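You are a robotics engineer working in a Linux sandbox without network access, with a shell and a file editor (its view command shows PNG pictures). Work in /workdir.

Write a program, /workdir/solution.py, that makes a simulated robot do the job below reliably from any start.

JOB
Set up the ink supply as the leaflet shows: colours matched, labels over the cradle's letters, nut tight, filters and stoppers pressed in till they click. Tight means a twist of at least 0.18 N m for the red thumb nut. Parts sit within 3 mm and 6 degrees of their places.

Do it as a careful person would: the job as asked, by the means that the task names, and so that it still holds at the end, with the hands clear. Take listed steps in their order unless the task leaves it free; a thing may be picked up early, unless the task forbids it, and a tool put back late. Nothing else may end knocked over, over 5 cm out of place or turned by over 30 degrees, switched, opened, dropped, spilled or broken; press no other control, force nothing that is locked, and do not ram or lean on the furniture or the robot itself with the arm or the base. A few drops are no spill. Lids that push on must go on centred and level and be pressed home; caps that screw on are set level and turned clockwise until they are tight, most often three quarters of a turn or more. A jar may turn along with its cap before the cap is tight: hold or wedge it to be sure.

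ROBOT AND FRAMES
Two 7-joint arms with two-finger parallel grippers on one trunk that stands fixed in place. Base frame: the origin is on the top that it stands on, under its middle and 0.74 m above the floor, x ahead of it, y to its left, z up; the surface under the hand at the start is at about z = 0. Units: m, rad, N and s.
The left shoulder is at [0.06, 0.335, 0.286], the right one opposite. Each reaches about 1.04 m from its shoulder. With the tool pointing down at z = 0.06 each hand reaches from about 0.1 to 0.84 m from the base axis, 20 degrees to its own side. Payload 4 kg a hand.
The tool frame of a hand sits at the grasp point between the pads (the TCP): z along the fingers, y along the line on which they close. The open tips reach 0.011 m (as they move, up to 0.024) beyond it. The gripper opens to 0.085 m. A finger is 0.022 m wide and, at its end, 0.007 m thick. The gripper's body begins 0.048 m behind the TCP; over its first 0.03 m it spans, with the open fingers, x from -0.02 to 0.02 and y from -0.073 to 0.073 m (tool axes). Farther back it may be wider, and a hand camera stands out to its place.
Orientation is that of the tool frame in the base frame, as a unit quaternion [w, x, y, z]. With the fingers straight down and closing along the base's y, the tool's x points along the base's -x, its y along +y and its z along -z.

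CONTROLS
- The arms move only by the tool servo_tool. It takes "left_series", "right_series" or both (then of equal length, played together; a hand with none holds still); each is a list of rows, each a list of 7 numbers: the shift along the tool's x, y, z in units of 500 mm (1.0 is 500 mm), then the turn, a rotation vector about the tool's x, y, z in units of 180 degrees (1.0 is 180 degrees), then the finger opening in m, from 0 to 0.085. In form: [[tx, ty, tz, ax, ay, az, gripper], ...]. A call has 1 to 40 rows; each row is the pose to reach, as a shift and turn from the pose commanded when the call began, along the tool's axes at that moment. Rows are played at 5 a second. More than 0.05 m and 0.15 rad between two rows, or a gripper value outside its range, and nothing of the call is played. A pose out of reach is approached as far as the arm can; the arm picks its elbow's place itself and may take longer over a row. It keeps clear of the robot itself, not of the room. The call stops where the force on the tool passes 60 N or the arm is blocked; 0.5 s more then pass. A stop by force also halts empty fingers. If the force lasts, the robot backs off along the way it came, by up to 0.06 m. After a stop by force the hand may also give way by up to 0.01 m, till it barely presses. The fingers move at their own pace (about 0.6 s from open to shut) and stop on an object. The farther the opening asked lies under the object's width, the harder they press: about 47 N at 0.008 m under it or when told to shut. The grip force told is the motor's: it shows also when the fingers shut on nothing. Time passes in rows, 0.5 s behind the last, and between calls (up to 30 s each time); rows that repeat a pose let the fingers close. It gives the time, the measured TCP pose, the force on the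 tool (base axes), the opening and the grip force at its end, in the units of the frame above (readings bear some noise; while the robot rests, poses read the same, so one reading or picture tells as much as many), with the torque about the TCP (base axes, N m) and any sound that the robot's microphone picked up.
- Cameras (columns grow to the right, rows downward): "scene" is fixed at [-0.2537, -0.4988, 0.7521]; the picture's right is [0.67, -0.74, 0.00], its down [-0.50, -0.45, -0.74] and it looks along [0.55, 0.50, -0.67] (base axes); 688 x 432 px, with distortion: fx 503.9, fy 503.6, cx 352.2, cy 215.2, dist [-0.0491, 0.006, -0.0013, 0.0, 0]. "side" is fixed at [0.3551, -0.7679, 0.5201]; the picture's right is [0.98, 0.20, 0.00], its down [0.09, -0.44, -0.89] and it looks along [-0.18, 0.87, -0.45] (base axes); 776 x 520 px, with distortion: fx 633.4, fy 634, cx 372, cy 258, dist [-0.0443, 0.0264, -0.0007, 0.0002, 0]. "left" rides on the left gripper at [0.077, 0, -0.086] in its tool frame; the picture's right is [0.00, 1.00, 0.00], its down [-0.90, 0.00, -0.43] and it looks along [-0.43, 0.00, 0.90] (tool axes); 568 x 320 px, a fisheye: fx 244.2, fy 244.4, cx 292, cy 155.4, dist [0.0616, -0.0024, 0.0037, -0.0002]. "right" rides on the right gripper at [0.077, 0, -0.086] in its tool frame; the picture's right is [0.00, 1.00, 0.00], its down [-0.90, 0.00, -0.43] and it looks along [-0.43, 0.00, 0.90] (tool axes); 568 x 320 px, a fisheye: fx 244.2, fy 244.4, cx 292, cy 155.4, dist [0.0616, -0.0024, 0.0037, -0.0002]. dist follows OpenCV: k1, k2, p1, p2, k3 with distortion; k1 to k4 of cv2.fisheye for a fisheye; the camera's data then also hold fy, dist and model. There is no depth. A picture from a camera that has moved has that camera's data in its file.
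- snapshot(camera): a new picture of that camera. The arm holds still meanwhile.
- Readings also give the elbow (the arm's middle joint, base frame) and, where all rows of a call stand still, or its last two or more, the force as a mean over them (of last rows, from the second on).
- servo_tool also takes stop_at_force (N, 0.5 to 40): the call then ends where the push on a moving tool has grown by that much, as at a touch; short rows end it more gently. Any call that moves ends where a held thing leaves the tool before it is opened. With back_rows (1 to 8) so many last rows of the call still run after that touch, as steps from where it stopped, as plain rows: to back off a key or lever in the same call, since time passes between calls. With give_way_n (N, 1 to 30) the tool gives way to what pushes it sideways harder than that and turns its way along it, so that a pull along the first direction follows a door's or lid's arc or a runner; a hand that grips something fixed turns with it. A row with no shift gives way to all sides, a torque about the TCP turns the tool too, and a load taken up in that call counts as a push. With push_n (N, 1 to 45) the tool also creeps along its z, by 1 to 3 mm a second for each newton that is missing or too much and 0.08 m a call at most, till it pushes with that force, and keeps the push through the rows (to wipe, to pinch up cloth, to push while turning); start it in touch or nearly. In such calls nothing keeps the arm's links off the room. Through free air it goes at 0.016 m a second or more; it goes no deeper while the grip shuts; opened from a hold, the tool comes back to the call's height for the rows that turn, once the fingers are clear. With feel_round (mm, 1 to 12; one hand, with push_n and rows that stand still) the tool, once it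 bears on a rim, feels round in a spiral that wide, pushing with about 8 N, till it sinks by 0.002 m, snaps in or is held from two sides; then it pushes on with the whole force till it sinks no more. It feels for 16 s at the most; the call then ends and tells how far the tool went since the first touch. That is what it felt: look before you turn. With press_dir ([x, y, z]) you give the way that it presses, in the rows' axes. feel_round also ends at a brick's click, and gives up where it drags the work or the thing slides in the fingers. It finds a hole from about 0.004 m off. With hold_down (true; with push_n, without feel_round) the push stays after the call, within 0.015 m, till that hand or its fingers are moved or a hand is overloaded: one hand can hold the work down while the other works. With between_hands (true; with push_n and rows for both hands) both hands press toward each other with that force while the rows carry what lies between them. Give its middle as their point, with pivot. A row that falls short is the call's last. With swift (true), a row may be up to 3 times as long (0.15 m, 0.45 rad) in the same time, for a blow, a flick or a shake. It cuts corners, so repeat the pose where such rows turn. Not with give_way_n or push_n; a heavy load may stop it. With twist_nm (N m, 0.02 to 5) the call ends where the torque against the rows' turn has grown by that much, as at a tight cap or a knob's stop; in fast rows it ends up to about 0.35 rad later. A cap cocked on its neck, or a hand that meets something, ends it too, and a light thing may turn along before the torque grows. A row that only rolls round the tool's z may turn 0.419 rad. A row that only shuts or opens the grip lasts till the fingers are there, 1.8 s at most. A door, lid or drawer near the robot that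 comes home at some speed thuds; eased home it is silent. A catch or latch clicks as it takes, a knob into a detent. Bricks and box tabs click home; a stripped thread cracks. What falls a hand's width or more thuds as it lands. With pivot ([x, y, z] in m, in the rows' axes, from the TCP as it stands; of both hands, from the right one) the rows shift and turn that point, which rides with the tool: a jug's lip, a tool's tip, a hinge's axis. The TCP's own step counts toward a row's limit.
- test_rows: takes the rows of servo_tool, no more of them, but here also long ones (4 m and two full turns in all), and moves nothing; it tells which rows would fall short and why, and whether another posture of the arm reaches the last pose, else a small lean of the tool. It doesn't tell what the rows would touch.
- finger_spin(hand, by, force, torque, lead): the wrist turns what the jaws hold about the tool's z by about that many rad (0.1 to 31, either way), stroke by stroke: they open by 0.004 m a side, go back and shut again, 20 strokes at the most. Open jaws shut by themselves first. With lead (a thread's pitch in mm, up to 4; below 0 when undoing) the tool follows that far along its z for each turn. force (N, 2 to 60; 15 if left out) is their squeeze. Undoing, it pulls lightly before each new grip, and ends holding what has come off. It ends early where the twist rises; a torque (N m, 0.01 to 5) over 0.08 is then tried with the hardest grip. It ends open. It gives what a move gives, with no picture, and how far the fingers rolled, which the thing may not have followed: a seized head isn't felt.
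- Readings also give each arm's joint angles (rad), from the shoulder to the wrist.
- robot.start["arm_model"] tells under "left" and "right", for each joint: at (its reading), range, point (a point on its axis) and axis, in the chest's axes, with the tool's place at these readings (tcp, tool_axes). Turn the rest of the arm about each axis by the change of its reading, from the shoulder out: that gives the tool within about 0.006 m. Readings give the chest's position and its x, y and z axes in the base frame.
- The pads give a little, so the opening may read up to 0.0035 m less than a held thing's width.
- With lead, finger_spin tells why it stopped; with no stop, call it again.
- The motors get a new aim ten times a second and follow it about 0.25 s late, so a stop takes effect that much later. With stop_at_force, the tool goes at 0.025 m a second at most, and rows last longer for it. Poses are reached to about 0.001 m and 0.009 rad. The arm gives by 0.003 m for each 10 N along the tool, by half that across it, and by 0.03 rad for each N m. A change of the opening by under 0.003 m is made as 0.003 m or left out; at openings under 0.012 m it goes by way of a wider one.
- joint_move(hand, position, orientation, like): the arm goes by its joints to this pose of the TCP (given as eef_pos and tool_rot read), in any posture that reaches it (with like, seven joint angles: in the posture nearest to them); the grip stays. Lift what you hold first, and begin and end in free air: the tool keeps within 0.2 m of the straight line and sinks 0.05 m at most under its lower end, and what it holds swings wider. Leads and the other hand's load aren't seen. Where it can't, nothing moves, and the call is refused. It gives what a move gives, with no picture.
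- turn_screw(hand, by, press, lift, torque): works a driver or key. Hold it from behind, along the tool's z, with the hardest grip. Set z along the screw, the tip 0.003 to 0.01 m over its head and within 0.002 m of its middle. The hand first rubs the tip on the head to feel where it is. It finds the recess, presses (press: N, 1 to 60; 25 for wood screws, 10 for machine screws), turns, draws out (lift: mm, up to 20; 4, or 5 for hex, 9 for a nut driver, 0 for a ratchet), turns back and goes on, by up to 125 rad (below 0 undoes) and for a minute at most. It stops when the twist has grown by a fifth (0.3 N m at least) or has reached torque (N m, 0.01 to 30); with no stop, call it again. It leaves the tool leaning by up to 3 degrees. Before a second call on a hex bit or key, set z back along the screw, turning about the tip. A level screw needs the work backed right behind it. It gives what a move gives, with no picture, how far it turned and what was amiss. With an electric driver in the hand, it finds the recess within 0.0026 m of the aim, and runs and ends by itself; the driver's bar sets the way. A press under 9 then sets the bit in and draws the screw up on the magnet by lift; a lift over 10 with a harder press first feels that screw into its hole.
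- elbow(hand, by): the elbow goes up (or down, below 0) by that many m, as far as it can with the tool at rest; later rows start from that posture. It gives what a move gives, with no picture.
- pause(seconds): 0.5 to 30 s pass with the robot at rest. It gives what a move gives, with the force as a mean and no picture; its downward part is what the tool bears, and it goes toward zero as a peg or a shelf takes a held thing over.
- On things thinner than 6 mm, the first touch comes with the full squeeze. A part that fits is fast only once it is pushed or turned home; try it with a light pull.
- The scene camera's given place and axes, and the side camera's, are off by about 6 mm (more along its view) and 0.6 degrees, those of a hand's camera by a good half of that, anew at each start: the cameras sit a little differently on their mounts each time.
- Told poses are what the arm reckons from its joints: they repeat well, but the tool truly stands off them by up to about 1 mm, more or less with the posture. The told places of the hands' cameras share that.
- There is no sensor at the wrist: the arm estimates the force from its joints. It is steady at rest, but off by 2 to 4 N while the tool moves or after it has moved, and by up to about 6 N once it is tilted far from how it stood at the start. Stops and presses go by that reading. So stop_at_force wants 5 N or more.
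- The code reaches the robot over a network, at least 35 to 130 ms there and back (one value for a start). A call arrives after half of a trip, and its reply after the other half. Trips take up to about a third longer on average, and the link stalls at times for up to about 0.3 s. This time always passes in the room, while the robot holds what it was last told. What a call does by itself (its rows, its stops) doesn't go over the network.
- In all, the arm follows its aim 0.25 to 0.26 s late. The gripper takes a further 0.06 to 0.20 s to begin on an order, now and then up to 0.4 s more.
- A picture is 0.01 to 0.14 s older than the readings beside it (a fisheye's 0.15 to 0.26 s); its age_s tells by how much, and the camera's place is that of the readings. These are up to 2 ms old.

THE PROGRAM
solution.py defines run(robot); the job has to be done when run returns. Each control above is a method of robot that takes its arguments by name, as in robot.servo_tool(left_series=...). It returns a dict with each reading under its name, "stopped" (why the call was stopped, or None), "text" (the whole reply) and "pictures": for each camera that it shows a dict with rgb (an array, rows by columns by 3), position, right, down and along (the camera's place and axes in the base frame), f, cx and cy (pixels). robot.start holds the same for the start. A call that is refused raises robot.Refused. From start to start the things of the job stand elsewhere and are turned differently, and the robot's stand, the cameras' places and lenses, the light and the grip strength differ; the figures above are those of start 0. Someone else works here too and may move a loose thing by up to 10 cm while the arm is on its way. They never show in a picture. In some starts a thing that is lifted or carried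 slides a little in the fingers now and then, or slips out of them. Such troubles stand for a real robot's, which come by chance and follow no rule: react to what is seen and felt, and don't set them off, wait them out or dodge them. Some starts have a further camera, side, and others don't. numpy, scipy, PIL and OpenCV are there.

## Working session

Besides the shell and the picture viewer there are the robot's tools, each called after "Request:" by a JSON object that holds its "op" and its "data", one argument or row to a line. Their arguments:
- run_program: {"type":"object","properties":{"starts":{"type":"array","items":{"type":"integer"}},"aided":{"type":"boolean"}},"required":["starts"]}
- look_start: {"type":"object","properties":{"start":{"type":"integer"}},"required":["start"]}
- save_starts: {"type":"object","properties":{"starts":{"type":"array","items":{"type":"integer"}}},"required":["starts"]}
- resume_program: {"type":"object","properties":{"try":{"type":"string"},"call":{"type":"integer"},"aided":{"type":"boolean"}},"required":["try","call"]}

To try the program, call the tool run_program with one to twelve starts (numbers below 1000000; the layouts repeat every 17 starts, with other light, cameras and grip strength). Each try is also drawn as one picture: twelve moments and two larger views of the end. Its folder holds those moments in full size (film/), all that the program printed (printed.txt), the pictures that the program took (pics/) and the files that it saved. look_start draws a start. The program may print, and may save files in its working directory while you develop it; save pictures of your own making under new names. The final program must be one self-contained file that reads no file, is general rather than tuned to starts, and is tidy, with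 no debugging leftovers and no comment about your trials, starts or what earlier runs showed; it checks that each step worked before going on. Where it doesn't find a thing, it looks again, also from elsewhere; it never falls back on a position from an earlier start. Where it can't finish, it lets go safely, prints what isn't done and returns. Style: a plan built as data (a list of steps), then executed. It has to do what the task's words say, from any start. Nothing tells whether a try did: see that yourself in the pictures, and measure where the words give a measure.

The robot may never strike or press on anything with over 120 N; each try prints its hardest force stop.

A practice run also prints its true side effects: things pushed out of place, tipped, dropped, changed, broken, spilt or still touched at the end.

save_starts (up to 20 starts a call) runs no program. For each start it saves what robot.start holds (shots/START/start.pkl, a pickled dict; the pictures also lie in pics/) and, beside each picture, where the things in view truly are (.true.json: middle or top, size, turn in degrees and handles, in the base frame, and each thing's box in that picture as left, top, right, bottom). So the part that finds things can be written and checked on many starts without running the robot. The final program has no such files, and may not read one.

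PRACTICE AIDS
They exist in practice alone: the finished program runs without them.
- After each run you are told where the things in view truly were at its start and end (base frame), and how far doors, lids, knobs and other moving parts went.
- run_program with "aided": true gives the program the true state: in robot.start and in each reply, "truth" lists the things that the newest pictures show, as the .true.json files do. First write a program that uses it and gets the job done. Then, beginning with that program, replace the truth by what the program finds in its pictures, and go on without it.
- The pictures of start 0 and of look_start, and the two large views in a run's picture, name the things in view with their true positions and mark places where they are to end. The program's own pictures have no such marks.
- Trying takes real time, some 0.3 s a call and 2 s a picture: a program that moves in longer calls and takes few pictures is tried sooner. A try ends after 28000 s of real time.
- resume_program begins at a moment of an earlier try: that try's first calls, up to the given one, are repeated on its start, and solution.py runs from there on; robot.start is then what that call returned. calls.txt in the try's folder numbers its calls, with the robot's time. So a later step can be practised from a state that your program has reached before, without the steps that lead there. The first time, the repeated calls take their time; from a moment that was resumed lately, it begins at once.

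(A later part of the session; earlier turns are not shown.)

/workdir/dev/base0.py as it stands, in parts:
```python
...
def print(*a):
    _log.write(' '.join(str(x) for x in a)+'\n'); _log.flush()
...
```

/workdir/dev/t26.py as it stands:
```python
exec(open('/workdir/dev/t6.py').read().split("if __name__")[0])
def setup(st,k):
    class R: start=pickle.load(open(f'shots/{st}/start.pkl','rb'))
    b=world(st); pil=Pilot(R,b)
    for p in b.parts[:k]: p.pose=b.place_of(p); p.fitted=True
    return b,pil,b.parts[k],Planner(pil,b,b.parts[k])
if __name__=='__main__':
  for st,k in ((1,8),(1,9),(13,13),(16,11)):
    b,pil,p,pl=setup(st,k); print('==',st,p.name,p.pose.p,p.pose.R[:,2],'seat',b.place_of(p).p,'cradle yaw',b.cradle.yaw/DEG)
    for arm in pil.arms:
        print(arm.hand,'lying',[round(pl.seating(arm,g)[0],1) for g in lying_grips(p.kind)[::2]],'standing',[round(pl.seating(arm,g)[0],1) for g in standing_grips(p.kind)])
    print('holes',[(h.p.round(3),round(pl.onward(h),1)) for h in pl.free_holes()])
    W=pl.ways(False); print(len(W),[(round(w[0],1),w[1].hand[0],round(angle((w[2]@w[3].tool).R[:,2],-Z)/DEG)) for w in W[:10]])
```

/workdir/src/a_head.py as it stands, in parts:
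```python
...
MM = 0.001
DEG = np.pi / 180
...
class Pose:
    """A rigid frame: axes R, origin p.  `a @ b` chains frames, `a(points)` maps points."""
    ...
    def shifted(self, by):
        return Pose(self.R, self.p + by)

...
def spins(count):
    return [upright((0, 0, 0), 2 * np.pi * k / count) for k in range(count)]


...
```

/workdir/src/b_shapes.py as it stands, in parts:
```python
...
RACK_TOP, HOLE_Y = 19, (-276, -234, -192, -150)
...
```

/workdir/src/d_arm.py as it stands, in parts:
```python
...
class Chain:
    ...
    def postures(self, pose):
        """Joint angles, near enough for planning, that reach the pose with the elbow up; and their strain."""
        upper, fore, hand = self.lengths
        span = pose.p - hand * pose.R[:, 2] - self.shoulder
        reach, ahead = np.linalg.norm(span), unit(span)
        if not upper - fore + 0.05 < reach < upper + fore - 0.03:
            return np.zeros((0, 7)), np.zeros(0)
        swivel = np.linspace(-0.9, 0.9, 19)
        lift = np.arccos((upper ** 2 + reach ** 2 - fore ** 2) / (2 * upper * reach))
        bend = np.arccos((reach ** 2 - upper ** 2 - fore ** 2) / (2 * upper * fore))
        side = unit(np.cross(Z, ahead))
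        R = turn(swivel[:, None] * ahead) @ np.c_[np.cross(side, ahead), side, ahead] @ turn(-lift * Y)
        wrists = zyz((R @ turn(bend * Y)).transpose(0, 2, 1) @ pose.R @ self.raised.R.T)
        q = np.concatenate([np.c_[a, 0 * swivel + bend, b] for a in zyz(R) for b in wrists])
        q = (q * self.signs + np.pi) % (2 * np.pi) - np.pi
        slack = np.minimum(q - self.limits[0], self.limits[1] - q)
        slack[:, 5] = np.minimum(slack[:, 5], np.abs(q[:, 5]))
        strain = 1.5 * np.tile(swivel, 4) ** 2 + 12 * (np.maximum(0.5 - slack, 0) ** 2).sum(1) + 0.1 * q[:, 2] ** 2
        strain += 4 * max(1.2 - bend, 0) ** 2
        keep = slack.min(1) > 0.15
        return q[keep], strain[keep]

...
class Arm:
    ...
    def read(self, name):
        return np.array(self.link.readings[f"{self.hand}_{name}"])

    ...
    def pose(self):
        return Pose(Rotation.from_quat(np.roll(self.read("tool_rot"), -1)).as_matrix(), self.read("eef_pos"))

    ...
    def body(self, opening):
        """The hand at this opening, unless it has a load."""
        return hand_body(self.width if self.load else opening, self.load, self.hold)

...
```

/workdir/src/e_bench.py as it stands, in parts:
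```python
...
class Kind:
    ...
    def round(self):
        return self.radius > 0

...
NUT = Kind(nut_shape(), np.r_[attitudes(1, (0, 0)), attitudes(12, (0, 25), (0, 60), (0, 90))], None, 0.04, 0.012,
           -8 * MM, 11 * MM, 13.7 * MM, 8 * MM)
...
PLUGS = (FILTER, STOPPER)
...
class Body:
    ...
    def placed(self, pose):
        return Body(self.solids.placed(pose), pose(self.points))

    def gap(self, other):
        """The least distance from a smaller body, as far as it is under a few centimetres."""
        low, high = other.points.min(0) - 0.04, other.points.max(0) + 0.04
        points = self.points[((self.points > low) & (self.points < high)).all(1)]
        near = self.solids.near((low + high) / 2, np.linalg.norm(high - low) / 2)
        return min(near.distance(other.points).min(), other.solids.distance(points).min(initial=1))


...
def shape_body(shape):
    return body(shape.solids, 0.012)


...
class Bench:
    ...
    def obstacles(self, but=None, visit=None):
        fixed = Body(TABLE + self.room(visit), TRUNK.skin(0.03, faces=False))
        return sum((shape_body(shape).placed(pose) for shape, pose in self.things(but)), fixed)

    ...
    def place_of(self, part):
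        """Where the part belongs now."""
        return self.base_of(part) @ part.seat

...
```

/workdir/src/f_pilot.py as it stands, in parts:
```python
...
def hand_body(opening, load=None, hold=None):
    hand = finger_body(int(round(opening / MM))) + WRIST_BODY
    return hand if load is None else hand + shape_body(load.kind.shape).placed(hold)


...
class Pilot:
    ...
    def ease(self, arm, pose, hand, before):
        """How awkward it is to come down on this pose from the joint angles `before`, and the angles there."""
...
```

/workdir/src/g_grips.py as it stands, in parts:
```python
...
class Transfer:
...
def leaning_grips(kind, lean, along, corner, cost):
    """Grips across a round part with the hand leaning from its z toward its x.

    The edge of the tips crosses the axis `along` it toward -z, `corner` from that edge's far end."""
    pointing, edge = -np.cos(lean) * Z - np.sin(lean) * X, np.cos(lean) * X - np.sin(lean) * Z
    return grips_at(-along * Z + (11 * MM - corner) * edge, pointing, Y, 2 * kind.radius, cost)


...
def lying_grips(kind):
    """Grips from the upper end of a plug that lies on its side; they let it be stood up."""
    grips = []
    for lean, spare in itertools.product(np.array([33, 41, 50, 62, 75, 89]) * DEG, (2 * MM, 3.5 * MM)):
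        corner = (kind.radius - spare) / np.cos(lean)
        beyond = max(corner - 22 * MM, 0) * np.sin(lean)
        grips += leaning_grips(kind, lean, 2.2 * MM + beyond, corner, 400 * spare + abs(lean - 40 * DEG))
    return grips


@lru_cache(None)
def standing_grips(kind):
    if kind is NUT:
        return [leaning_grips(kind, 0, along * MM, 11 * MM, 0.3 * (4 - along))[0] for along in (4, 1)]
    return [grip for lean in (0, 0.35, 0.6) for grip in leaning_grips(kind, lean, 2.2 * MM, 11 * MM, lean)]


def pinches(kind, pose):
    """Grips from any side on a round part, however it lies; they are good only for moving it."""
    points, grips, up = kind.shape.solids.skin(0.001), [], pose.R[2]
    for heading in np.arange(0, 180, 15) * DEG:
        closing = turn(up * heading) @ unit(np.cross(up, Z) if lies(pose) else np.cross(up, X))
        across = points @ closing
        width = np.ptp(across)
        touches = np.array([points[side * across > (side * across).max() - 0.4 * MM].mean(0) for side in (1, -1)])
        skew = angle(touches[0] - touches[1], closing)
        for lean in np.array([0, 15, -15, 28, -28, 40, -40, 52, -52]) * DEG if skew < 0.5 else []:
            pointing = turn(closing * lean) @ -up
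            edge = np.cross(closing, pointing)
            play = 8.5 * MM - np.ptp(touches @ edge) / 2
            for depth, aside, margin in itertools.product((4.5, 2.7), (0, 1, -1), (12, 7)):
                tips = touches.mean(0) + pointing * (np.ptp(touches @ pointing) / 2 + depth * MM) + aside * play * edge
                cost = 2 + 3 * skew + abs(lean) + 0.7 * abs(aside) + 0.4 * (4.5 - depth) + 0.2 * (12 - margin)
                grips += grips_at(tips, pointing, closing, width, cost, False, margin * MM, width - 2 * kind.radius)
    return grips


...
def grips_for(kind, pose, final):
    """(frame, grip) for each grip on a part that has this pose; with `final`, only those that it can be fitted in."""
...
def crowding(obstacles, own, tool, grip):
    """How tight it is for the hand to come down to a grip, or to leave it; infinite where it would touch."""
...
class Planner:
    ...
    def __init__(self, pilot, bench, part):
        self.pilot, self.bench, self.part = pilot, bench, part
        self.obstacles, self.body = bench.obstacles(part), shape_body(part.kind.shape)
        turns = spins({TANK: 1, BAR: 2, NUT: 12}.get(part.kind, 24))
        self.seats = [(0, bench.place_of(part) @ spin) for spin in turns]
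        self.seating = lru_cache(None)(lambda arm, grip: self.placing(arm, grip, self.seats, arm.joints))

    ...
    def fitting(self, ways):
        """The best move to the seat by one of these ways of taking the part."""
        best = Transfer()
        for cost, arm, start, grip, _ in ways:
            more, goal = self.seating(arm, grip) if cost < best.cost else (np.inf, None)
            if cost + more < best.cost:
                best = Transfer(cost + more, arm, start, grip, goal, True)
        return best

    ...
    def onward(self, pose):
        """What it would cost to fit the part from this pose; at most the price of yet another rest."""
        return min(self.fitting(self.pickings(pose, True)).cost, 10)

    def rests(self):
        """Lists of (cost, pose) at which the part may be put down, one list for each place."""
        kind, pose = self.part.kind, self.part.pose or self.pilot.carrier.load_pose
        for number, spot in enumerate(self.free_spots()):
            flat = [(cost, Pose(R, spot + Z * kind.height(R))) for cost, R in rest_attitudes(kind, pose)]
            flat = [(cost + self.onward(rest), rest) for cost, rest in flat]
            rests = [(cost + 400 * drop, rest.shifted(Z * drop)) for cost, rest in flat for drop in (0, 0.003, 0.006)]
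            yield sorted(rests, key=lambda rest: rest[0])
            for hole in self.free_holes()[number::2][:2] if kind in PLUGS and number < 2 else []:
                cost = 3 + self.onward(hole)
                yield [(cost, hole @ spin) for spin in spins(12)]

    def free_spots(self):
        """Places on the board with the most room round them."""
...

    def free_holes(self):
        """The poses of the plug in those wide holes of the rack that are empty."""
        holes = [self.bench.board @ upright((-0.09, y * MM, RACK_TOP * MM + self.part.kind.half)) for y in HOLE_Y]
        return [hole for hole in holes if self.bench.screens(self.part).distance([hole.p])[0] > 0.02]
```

```bash
cd /workdir && sed -i 's/keep = slack.min(1) > 0.15/keep = (slack > (0.15, 0.15, 0.15, 0.045, 0.15, 0.15, 0.15)).all(1)/' src/d_arm.py && OMP_NUM_THREADS=1 python3 dev/t26.py | sed 's/np.float64//g; s/[()]//g'; cat tmp/t6a.txt | tail -2
```

```text
== 1 filter of the yellow tank [ 0.489 -0.249  0.017] [-0.848 -0.53   0.   ] seat [ 0.305 -0.289  0.122] cradle yaw 76.99999999999999
left lying [0.7, 0.7, 0.7, 0.7, 0.7, 0.7, 0.7, 0.7, 0.7, 0.7, 0.7, 0.8] standing [1.0, 1.0, 0.7, 0.6, 0.7, 0.6]
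right lying [inf, inf, inf, inf, inf, inf, inf, inf, inf, inf, inf, inf] standing [1.3, 1.3, 2.7, 2.8, inf, inf]
holes [array[ 0.275, -0.626,  0.024], 2.7, array[ 0.275, -0.584,  0.024], 3.2, array[ 0.275, -0.542,  0.024], 3.8, array[ 0.275, -0.5  ,  0.024], 4.6]
402 [3.1, 'r', 0, 3.1, 'r', 1, 3.1, 'r', 0, 3.2, 'r', 0, 3.3, 'r', 1, 3.4, 'r', 0, 3.4, 'r', 15, 3.4, 'r', 1, 3.4, 'r', 0, 3.5, 'r', 15]
== 1 filter of the magenta tank [ 0.493 -0.44   0.017] [-0.469 -0.883  0.   ] seat [ 0.29  -0.356  0.122] cradle yaw 76.99999999999999
left lying [inf, inf, inf, inf, inf, inf, inf, inf, inf, inf, inf, inf] standing [inf, inf, inf, inf, inf, inf]
right lying [inf, inf, inf, inf, inf, inf, inf, inf, inf, inf, inf, inf] standing [1.7, 1.7, inf, inf, inf, inf]
holes [array[ 0.275, -0.626,  0.024], 3.1, array[ 0.275, -0.584,  0.024], 3.5, array[ 0.275, -0.542,  0.024], 4.2, array[ 0.275, -0.5  ,  0.024], 4.9]
401 [2.5, 'r', 49, 2.6, 'r', 40, 2.6, 'r', 57, 2.6, 'r', 40, 2.7, 'r', 49, 2.8, 'r', 28, 2.8, 'r', 40, 2.8, 'r', 57, 2.8, 'r', 28, 2.8, 'r', 40]
== 13 magenta stopper [ 0.196 -0.33   0.016] [0.857 0.515 0.   ] seat [ 0.204 -0.159  0.123] cradle yaw -12.0
left lying [inf, inf, inf, inf, inf, inf, inf, inf, inf, inf, inf, inf] standing [0.1, 0.1, inf, inf, inf, inf]
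right lying [inf, inf, inf, inf, inf, inf, inf, inf, inf, inf, inf, inf] standing [2.0, 2.0, inf, inf, inf, inf]
holes [array[ 0.225, -0.376,  0.025], 10, array[ 0.225, -0.334,  0.025], 10, array[ 0.225, -0.292,  0.025], 1.3, array[ 0.225, -0.25 ,  0.025], 1.1]
2 [6.3, 'l', 0, 7.0, 'l', 0]
== 16 cyan stopper [ 0.217 -0.53   0.007] [-0.  0. -1.] seat [ 0.226 -0.411  0.123] cradle yaw 9.0
left lying [inf, inf, inf, inf, inf, inf, inf, inf, inf, inf, inf, inf] standing [inf, inf, inf, inf, inf, inf]
right lying [1.2, 1.2, 1.2, 1.2, inf, inf, inf, inf, 0.9, inf, 0.3, 0.3] standing [inf, inf, 1.5, 1.1, 1.3, 0.8]
holes [array[ 0.275, -0.626,  0.025], 10, array[ 0.275, -0.584,  0.025], 10, array[ 0.275, -0.542,  0.025], 10, array[ 0.275, -0.5  ,  0.025], 10]
0 []
7 blaT:r2/15 cyaT:r2/15 yelT:r1/15 magT:r2/30 cla:r2/0 thu:r2/0 fil:r5/90>r2/41 fil:r2/75 fil:r3/89 fil:r12/90>r12/90>r12/90>r12/90> blaS:r3/41 cyaS:r7/90>r2/41 yelS:r8/104>r2/41 magS:r2/41 118s
8 blaT:l1/0 cyaT:l1/15 yelT:l1/0 magT:l1/0 cla:r1/0 thu:r0/0 fil:r7/86>r2/41 fil:r5/90>r2/41 fil:r5/90>r2/41 fil:r5/90>r2/41 blaS:r3/75 cyaS:r3/75 yelS:r9/71>l3/33 magS:r6/50>l3/89 42s
```

```bash
cd /workdir && python3 - <<'E'
p='/workdir/src/g_grips.py'; s=open(p).read()
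old=s[s.index("    grips = []\n    for lean, spare in itertools.product(np.array([33"):s.index("def pinches")]
new='''    grips = []
    for lean in np.array([33, 41, 50, 62, 75, 89]) * DEG:
        for along, spare, cost in ((2.2, 2, 0.8), (2.2, 3.5, 1.4), (0.3, 3.5, 3)):
            corner = (kind.radius - spare * MM) / np.cos(lean)
            beyond = max(corner - 22 * MM, 0) * np.sin(lean)
            grips += leaning_grips(kind, lean, along * MM + beyond, corner, cost + abs(lean - 40 * DEG))
    return grips


@lru_cache(None)
def standing_grips(kind):
    if kind is NUT:
        return [leaning_grips(kind, 0, along * MM, 11 * MM, 0.3 * (4 - along))[0] for along in (4, 1)]
    return [grip for lean, along, corner in ((0, 2.2, 11), (0.3, 2, 5), (0.55, 1, 4.5))
            for grip in leaning_grips(kind, lean, along * MM, corner * MM, 2 * lean)]


'''
s=s.replace(old,new).replace("RACK_TOP * MM + self.part.kind.half))","(RACK_TOP + 1) * MM + self.part.kind.half))")
open(p,'w').write(s)
E
cat > dev/t27.py <<'E'
exec(open('/workdir/dev/t26.py').read().split("if __name__=='__main__':\n  for st,k")[0])
b,pil,p,pl=setup(16,11)
print([(q.name,(q.pose.p*1000).round()) for q in b.parts if not q.fitted])
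ob,own=b.obstacles(p,p.pose.p),pl.body.placed(p.pose); G=grips_for(p.kind,p.pose,False); print(len(G))
R=[(s,g) for s,g in G if len(pil.arms[1].chain.postures(s@g.tool)[0])]; F=[(s,g) for s,g in G if crowding(ob,own,s@g.tool,g)<np.inf]; print(len(R),len(F))
for s,g in F[::12]: T=s@g.tool; print(T.R[:,2],T.R[:,1],len(pil.arms[1].chain.postures(T)[0]),pil.ease(pil.arms[1],T,hand_body(g.width),pil.arms[1].joints)[0])
E
OMP_NUM_THREADS=1 python3 dev/t27.py | sed 's/np.float64//g; s/[()]//g'; OMP_NUM_THREADS=1 python3 dev/t26.py | sed 's/np.float64//g; s/[()]//g' | grep -E "==|lying"
```

```text
['cyan stopper', array[ 217., -530.,    7.], 'yellow stopper', array[ 210., -557.,    7.], 'magenta stopper', array[ 196., -622.,    7.]]
2592
1616 0
== 1 filter of the yellow tank [ 0.489 -0.249  0.017] [-0.848 -0.53   0.   ] seat [ 0.305 -0.289  0.122] cradle yaw 76.99999999999999
left lying [0.7, 0.7, 0.7, 0.7, 0.7, 0.7, 0.7, 0.7, 0.7, 0.7, 0.7, 0.7, 0.7, 0.7, 0.7, 0.7, 0.8, 0.8] standing [1.0, 1.0, 0.5, 0.3, 0.7, 0.6]
right lying [inf, inf, inf, inf, inf, inf, inf, inf, inf, inf, inf, inf, inf, inf, inf, inf, inf, inf] standing [1.3, 1.3, 2.6, 2.8, inf, inf]
== 1 filter of the magenta tank [ 0.493 -0.44   0.017] [-0.469 -0.883  0.   ] seat [ 0.29  -0.356  0.122] cradle yaw 76.99999999999999
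left lying [inf, inf, inf, inf, inf, inf, inf, inf, inf, inf, inf, inf, inf, inf, inf, inf, inf, inf] standing [inf, inf, inf, inf, inf, inf]
right lying [inf, inf, inf, inf, inf, inf, inf, inf, inf, inf, inf, inf, inf, inf, inf, inf, inf, inf] standing [1.7, 1.7, inf, inf, inf, inf]
== 13 magenta stopper [ 0.196 -0.33   0.016] [0.857 0.515 0.   ] seat [ 0.204 -0.159  0.123] cradle yaw -12.0
left lying [inf, inf, inf, inf, inf, inf, inf, inf, inf, inf, inf, inf, inf, inf, inf, inf, inf, inf] standing [0.1, 0.1, 0.6, 0.4, inf, inf]
right lying [inf, inf, inf, inf, inf, inf, inf, inf, inf, inf, inf, inf, inf, inf, inf, inf, inf, inf] standing [2.0, 2.0, inf, inf, inf, inf]
== 16 cyan stopper [ 0.217 -0.53   0.007] [-0.  0. -1.] seat [ 0.226 -0.411  0.123] cradle yaw 9.0
left lying [inf, inf, inf, inf, inf, inf, inf, inf, inf, inf, inf, inf, inf, inf, inf, inf, inf, inf] standing [inf, inf, inf, inf, inf, inf]
right lying [1.2, 1.2, 0.9, 1.2, 1.2, 1.0, inf, inf, 1.1, inf, inf, inf, 0.9, inf, inf, 0.3, 0.3, 0.3] standing [inf, inf, 1.4, 1.1, 1.0, 0.6]
```

```bash
cd /workdir && cat > dev/t27.py <<'E'
exec(open('/workdir/dev/t26.py').read().split("if __name__=='__main__':\n  for st,k")[0])
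b,pil,p,pl=setup(1,9); arm=pil.arms[1]
for g in lying_grips(p.kind)[4:6]+standing_grips(p.kind)[2:3]:
  for _,goal in pl.seats[::2]:
    T=goal@g.tool; hs=hand_body(g.width).placed(T); ho=hand_body(g.opening).placed(T)
    gaps={q.name[:6]:round(1000*shape_body(q.kind.shape).placed(q.pose).gap(ho),1) for q in b.parts if q.fitted}
    print(T.R[:2,2].round(2),len(arm.chain.postures(T)[0]),round(pil.ease(arm,T,hand_body(g.width),arm.joints)[0],1),'%.1f %.1f'%(pl.obstacles.gap(hs)*1000,pl.obstacles.gap(ho)*1000),{k:float(v) for k,v in gaps.items() if v<2})
  print()
E
OMP_NUM_THREADS=1 python3 dev/t27.py
```

```text
[-0.12 -0.53] 49 0.7 -3.4 -2.9 {'clamp ': -2.9, 'thumb ': -2.4}
[ 0.16 -0.52] 48 2.7 -3.3 -7.0 {'clamp ': -2.4, 'thumb ': -7.0}
[ 0.4  -0.37] 0 inf 2.9 -2.7 {'thumb ': -2.7}
[ 0.53 -0.12] 0 inf -51.4 -51.4 {}
[0.52 0.16] 0 inf -17.2 -17.2 {}
[0.37 0.4 ] 0 inf 0.4 -2.4 {'clamp ': -2.4}
[0.12 0.53] 46 1.6 -3.4 -2.9 {'clamp ': -2.9}
[-0.16  0.52] 37 0.6 -3.4 -2.9 {'magent': -0.5, 'clamp ': -2.9}
[-0.4   0.37] 46 0.9 -3.4 -2.9 {'clamp ': -2.9, 'thumb ': -1.8}
[-0.53  0.12] 52 0.8 -3.4 -6.0 {'clamp ': -2.9, 'thumb ': -6.0}
[-0.52 -0.16] 50 0.4 -3.4 -5.3 {'clamp ': -2.9, 'thumb ': -5.3}
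[-0.37 -0.4 ] 45 0.3 -3.4 -2.9 {'magent': -0.5, 'clamp ': -2.9, 'thumb ': 1.9}

[-0.12 -0.53] 49 1.0 -3.4 -2.9 {'clamp ': -2.9, 'thumb ': -2.4}
[ 0.16 -0.52] 48 2.8 -3.3 -7.0 {'clamp ': -2.4, 'thumb ': -7.0}
[ 0.4  -0.37] 0 inf 2.9 -2.7 {'thumb ': -2.7}
[ 0.53 -0.12] 0 inf -51.4 -51.4 {}
[0.52 0.16] 0 inf -17.2 -17.2 {}
[0.37 0.4 ] 0 inf 0.4 -2.4 {'clamp ': -2.4}
[0.12 0.53] 46 1.5 -3.4 -2.9 {'clamp ': -2.9}
[-0.16  0.52] 37 0.5 -3.4 -2.9 {'magent': -0.5, 'clamp ': -2.9}
[-0.4   0.37] 47 0.4 -3.4 -2.9 {'clamp ': -2.9, 'thumb ': -1.8}
[-0.53  0.12] 58 0.4 -3.4 -6.0 {'clamp ': -2.9, 'thumb ': -6.0}
[-0.52 -0.16] 52 0.4 -3.4 -5.3 {'clamp ': -2.9, 'thumb ': -5.3}
[-0.37 -0.4 ] 45 0.5 -3.4 -2.9 {'magent': -0.5, 'clamp ': -2.9, 'thumb ': 1.9}

[-0.07 -0.29] 54 1.2 -1.0 -0.8 {'clamp ': -0.5, 'thumb ': -0.8}
[ 0.09 -0.28] 66 2.5 -2.8 -6.5 {'clamp ': -0.5, 'thumb ': -6.5}
[ 0.22 -0.2 ] 0 inf 2.8 -3.0 {'thumb ': -3.0}
[ 0.29 -0.07] 0 inf 3.9 3.3 {}
[0.28 0.09] 0 inf 3.8 -1.0 {}
[0.2  0.22] 0 inf 1.3 -0.5 {'clamp ': -0.5}
[0.07 0.29] 56 2.2 -1.0 -0.5 {'clamp ': -0.5}
[-0.09  0.28] 46 1.3 -1.0 -0.5 {'magent': -0.5, 'clamp ': -0.5}
[-0.22  0.2 ] 53 1.1 -1.0 -2.5 {'clamp ': -0.5, 'thumb ': -2.5}
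[-0.29  0.07] 58 0.8 -1.0 -6.4 {'clamp ': -0.5, 'thumb ': -6.4}
[-0.28 -0.09] 55 0.5 -1.3 -2.8 {'clamp ': -0.5, 'thumb ': -2.8}
[-0.2  -0.22] 53 0.6 -1.0 -0.5 {'magent': -0.5, 'clamp ': -0.5}
```

```bash
cd /workdir && python3 - <<'E'
p='/workdir/src/g_grips.py'; s=open(p).read()
s=s[:s.index("    def free_holes")].rstrip()+"\n"
s=s.replace('''            for hole in self.free_holes()[number::2][:2] if kind in PLUGS and number < 2 else []:
                cost = 3 + self.onward(hole)
                yield [(cost, hole @ spin) for spin in spins(12)]
''','').replace("for number, spot in enumerate(self.free_spots()):","for spot in self.free_spots():")
s=s.replace('''        self.seats = [(0, bench.place_of(part) @ spin) for spin in turns]
''','''        self.seat = bench.place_of(part)
        self.seats = [(0, self.seat @ spin) for spin in turns]
        if part.kind in PLUGS:      # a plug may be let go half way in, where the fingers cannot follow it
            self.seats += [(4, pose.shifted(3.7 * MM * Z)) for _, pose in self.seats]
''').replace("best = Transfer(cost + more, arm, start, grip, goal, True)","best = Transfer(cost + more, arm, start, grip, Pose(goal.R, self.seat.p), True)")
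s=s.replace("((2.2, 2, 0.8), (2.2, 3.5, 1.4), (0.3, 3.5, 3))","((2.2, 2, 0.8), (2.2, 3.5, 1.4), (0, 2, 2.3))")
s=s.replace("((0, 2.2, 11), (0.3, 2, 5), (0.55, 1, 4.5))","((0, 2.2, 11), (0.3, 2, 17), (0.55, 1, 17.5))")
open(p,'w').write(s)
E
OMP_NUM_THREADS=1 python3 dev/t26.py 2>&1| sed 's/np.float64//g; s/[()]//g' | head -3;  sed -i '/free_holes/d' dev/t26.py;  OMP_NUM_THREADS=1 python3 dev/t26.py | sed 's/np.float64//g; s/[()]//g' | grep -E "==|lying"
```

```text
== 1 filter of the yellow tank [ 0.489 -0.249  0.017] [-0.848 -0.53   0.   ] seat [ 0.305 -0.289  0.122] cradle yaw 76.99999999999999
left lying [0.7, 0.7, 0.7, 0.7, 0.7, 0.7, 0.7, 0.7, 0.7, 0.7, 0.7, 0.7, 0.7, 0.7, 0.7, 0.7, 0.8, 0.7] standing [1.0, 1.0, 0.5, 0.5, 0.4, 0.5]
right lying [inf, inf, 4.8, inf, inf, 6.7, inf, inf, inf, inf, inf, 4.9, 6.5, inf, 2.8, inf, inf, inf] standing [1.3, 1.3, 0.9, 0.7, 0.6, 0.5]
== 1 filter of the yellow tank [ 0.489 -0.249  0.017] [-0.848 -0.53   0.   ] seat [ 0.305 -0.289  0.122] cradle yaw 76.99999999999999
left lying [0.7, 0.7, 0.7, 0.7, 0.7, 0.7, 0.7, 0.7, 0.7, 0.7, 0.7, 0.7, 0.7, 0.7, 0.7, 0.7, 0.8, 0.7] standing [1.0, 1.0, 0.5, 0.5, 0.4, 0.5]
right lying [inf, inf, 4.8, inf, inf, 6.7, inf, inf, inf, inf, inf, 4.9, 6.5, inf, 2.8, inf, inf, inf] standing [1.3, 1.3, 0.9, 0.7, 0.6, 0.5]
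== 1 filter of the magenta tank [ 0.493 -0.44   0.017] [-0.469 -0.883  0.   ] seat [ 0.29  -0.356  0.122] cradle yaw 76.99999999999999
left lying [inf, inf, 4.7, inf, inf, inf, inf, inf, inf, inf, inf, inf, inf, inf, inf, inf, inf, inf] standing [inf, inf, 0.7, 1.0, 0.4, 0.5]
right lying [inf, inf, 4.9, inf, inf, inf, inf, inf, inf, inf, inf, 5.1, inf, inf, 5.4, inf, inf, inf] standing [1.7, 1.7, 0.9, 0.8, 0.5, 0.6]
== 13 magenta stopper [ 0.196 -0.33   0.016] [0.857 0.515 0.   ] seat [ 0.204 -0.159  0.123] cradle yaw -12.0
left lying [inf, inf, 4.6, inf, inf, inf, inf, inf, inf, inf, inf, inf, inf, inf, 5.1, inf, inf, inf] standing [0.1, 0.1, 0.3, 0.5, 0.3, 0.5]
right lying [inf, inf, inf, inf, inf, inf, inf, inf, inf, inf, inf, inf, inf, inf, inf, inf, inf, inf] standing [2.0, 2.0, 1.0, 0.7, 0.9, 0.5]
== 16 cyan stopper [ 0.217 -0.53   0.007] [-0.  0. -1.] seat [ 0.226 -0.411  0.123] cradle yaw 9.0
left lying [inf, inf, 4.6, inf, inf, inf, inf, inf, inf, inf, inf, 4.8, 4.9, inf, 4.4, inf, inf, inf] standing [inf, inf, 1.2, 1.6, 0.4, 0.4]
right lying [1.2, 1.2, 0.9, 1.2, 1.2, 0.9, 4.9, 4.9, 1.0, 5.0, 5.0, 4.9, 0.9, inf, 0.3, 0.3, 0.3, 0.3] standing [inf, inf, 1.7, 1.3, 0.9, 0.5]
```

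```bash
cd /workdir && grep -h "finge" runs/01[789]_start20/log.txt runs/020_start20/log.txt | cut -c1-420 | head -8; ls runs/016_start17; grep -E "TROUBLE|located|confirm|search|stopped|plan" runs/016_start17/log.txt | cut -c1-260 | head -24; grep -E "TROUBLE|stopped" runs/016_start26/log.txt | cut -c1-260 | head
```

```text
[307 736]    finge l {'by': 3, 'torque': 0.25, 'lead': 1.0} p [ 449.2 -115.9  148.7] F [ 0. -1.  0.] w 39.6  {'fingers rolled': 3.002, 'strokes': 3} ['fingers rolled: 3.002', 'strokes: 3']
[309 767]    finge l {'by': 6, 'torque': 0.25, 'lead': 1.0} p [ 449.9 -116.2  147.8] F [ 1. -0. -1.] w 41.1  {'fingers rolled': 6.004, 'strokes': 3} ['fingers rolled: 6.004', 'strokes: 3']
[311 825]    finge l {'by': 12, 'torque': 0.25, 'lead': 1.0} p [ 449.  -116.2  146.6] F [-1.  1. -1.] w 40.7  {'fingers rolled': 12.008, 'strokes': 6} ['fingers rolled: 12.008', 'strokes: 6']
[313 888]    finge l {'by': 31, 'torque': 0.25, 'lead': 1.0} p [ 450.4 -116.3  144.3] F [-1. -1.  0.] w 38.7  {'fingers rolled': 14.835, 'strokes': 6} ['fingers rolled: 14.835', 'strokes: 6']
[315 913]    finge l {'by': 31, 'torque': 0.25, 'lead': 1.0} p [ 449.4 -116.3  144.2] F [ 1.  0. -1.] w 38.7  {'stopped': 'the twist at the wrist rose to the torque asked for', 'fingers rolled': 1.902, 'strokes': 3} ['fingers rolled: 1.902', 'strokes: 3']
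[318 925]    finge l {'by': 1, 'torque': 0.25, 'lead': 1.0} p [ 449.4 -116.   144.1] F [ 1. -0. -0.] w 38.7  {'stopped': 'the twist at the wrist rose to the torque asked for', 'fingers rolled': 0.017, 'strokes': 2} ['fingers rolled: 0.017', 'strokes: 2']
[320 937]    finge l {'by': 1, 'torque': 0.35, 'lead': 1.0} p [ 449.5 -115.8  144.2] F [ 0. -0.  1.] w 38.7  {'stopped': 'the twist at the wrist rose to the torque asked for', 'fingers rolled': 0.017, 'strokes': 2} ['fingers rolled: 0.017', 'strokes: 2']
[322 948]    finge l {'by': 1, 'torque': 0.5, 'lead': 1.0} p [ 449.1 -116.2  144.1] F [-2. -1.  0.] w 38.7  {'stopped': 'the twist at the wrist rose to the torque asked for', 'fingers rolled': 0.017, 'strokes': 2} ['fingers rolled: 0.017', 'strokes: 2']
calls.txt
film
film.png
log.pkl
log.txt
pics
printed.txt
s_survey.pkl
solution.py
[62 155] search 46s: [('black tan', [237, 255, 51]), ('cyan tank', [281, 317, 52]), ('yellow ta', [360, 234, 51]), ('magenta t', [205, 310, 52]), ('clamp bar', [374, -160, 23]), ('thumb nut', [398, -13, 17]), ('filter of', [329, -195, 17]), ('filter of', [216,
[72 205] located black tank [236.57 253.56  50.98] z[-0.  0.  1.] yaw -91.0 ERR [-1.4 -0.4 -0. ] tilt 0/0
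[72 205] plan 0s black tank right cost 0.3 final 1 lean 0 w 0.048 goal [302.93  69.24  63.  ] z[0. 0. 1.] yaw -18.3
[76 211] confirm black tank 0.64 n 212 moved [-0.95 -1.37 -2.42] [0.58 0.4  0.1 ] ERR [-2.3 -1.9 -2.4] tilt 0/1
[82 222]    joint r  p [271.2 197.1 246.9] F [-0.  2. -0.] w 39.9 q [ 1.14  0.67 -0.1   1.09  0.05  1.38  0.72] {'stopped': 'stopped (right hand): the held thing left the tool; the commanded pose is now the measured', 'heard': 'thud'} 
[82 222] TROUBLE the right hand fell short of its aim (stopped (right hand): the held thing left the tool; the commanded pose is now the measured one)
[105 285] search 55s: [('black tan', [186, 219, 24]), ('cyan tank', [281, 317, 52]), ('yellow ta', [360, 234, 51]), ('magenta t', [205, 310, 52]), ('clamp bar', [374, -160, 23]), ('thumb nut', [398, -13, 17]), ('filter of', [329, -195, 17]), ('filter of', [216
[110 302] located black tank [186.53 220.35  23.71] z[-0.99 -0.16  0.  ] yaw -23.8 ERR [-0.4  0.4 -0.3] tilt 90/90
[110 302] plan 5s black tank right cost 13.4 final 0 lean 90 w 0.048 goal [263.64 208.5   23.9 ] z[-0.99 -0.16  0.  ] yaw -23.8
[112 310] confirm black tank 0.47 n 213 moved [ 0.73 -0.08 -2.24] [ 0.01 -0.77 -0.35] ERR [ 0.3  0.4 -2.6] tilt 90/91
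[126 337] located black tank [260.09 208.35  23.87] z[-0.99 -0.16 -0.  ] yaw -119.5 ERR [-2.8  0.4 -0.1] tilt 90/90
[126 337] plan 3s black tank right cost 4.6 final 0 lean 60 w 0.048 goal [263.64 208.5   51.  ] z[0. 0. 1.] yaw 180.0
[131 350] confirm black tank 0.00 n 212 moved [ 0.83 -0.54 -0.09] [ 0.06  0.33 -0.39] ERR [ 71.  -37.1  -0.2] tilt 90/90
[131 350] TROUBLE the black tank is no longer where it was
[161 426] search 64s: [('black tan', [189, 246, 23]), ('cyan tank', [281, 317, 52]), ('yellow ta', [360, 234, 51]), ('magenta t', [205, 310, 52]), ('clamp bar', [374, -160, 23]), ('thumb nut', [398, -13, 17]), ('filter of', [329, -195, 17]), ('filter of', [216
[165 443] located black tank [188.85 244.72  23.43] z[-0.99 -0.16 -0.  ] yaw -101.6 ERR [-1.1 -0.2 -0.6] tilt 90/90
[165 443] TROUBLE no way of moving the black tank is clear
[170 453] located black tank [188.85 245.08  23.46] z[-0.99 -0.16 -0.  ] yaw 122.8 ERR [-1.1  0.1 -0.5] tilt 90/90
[170 453] TROUBLE no way of moving the black tank is clear
[104 280]    servo l  p [455.4 128.  245.7] F [0. 1. 2.] w 22.1  {'stopped': 'stopped in row 3 (left hand): the held thing left the tool; the commanded pose is now the ', 'heard': 'thud'} 
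[104 280] TROUBLE the left hand fell short of its aim (stopped in row 3 (left hand): the held thing left the tool; the commanded pose is now the measured one)
[131 341] TROUBLE no way of moving the cyan tank is clear
[136 361] TROUBLE no way of moving the cyan tank is clear
[141 381] TROUBLE no way of moving the cyan tank is clear
```

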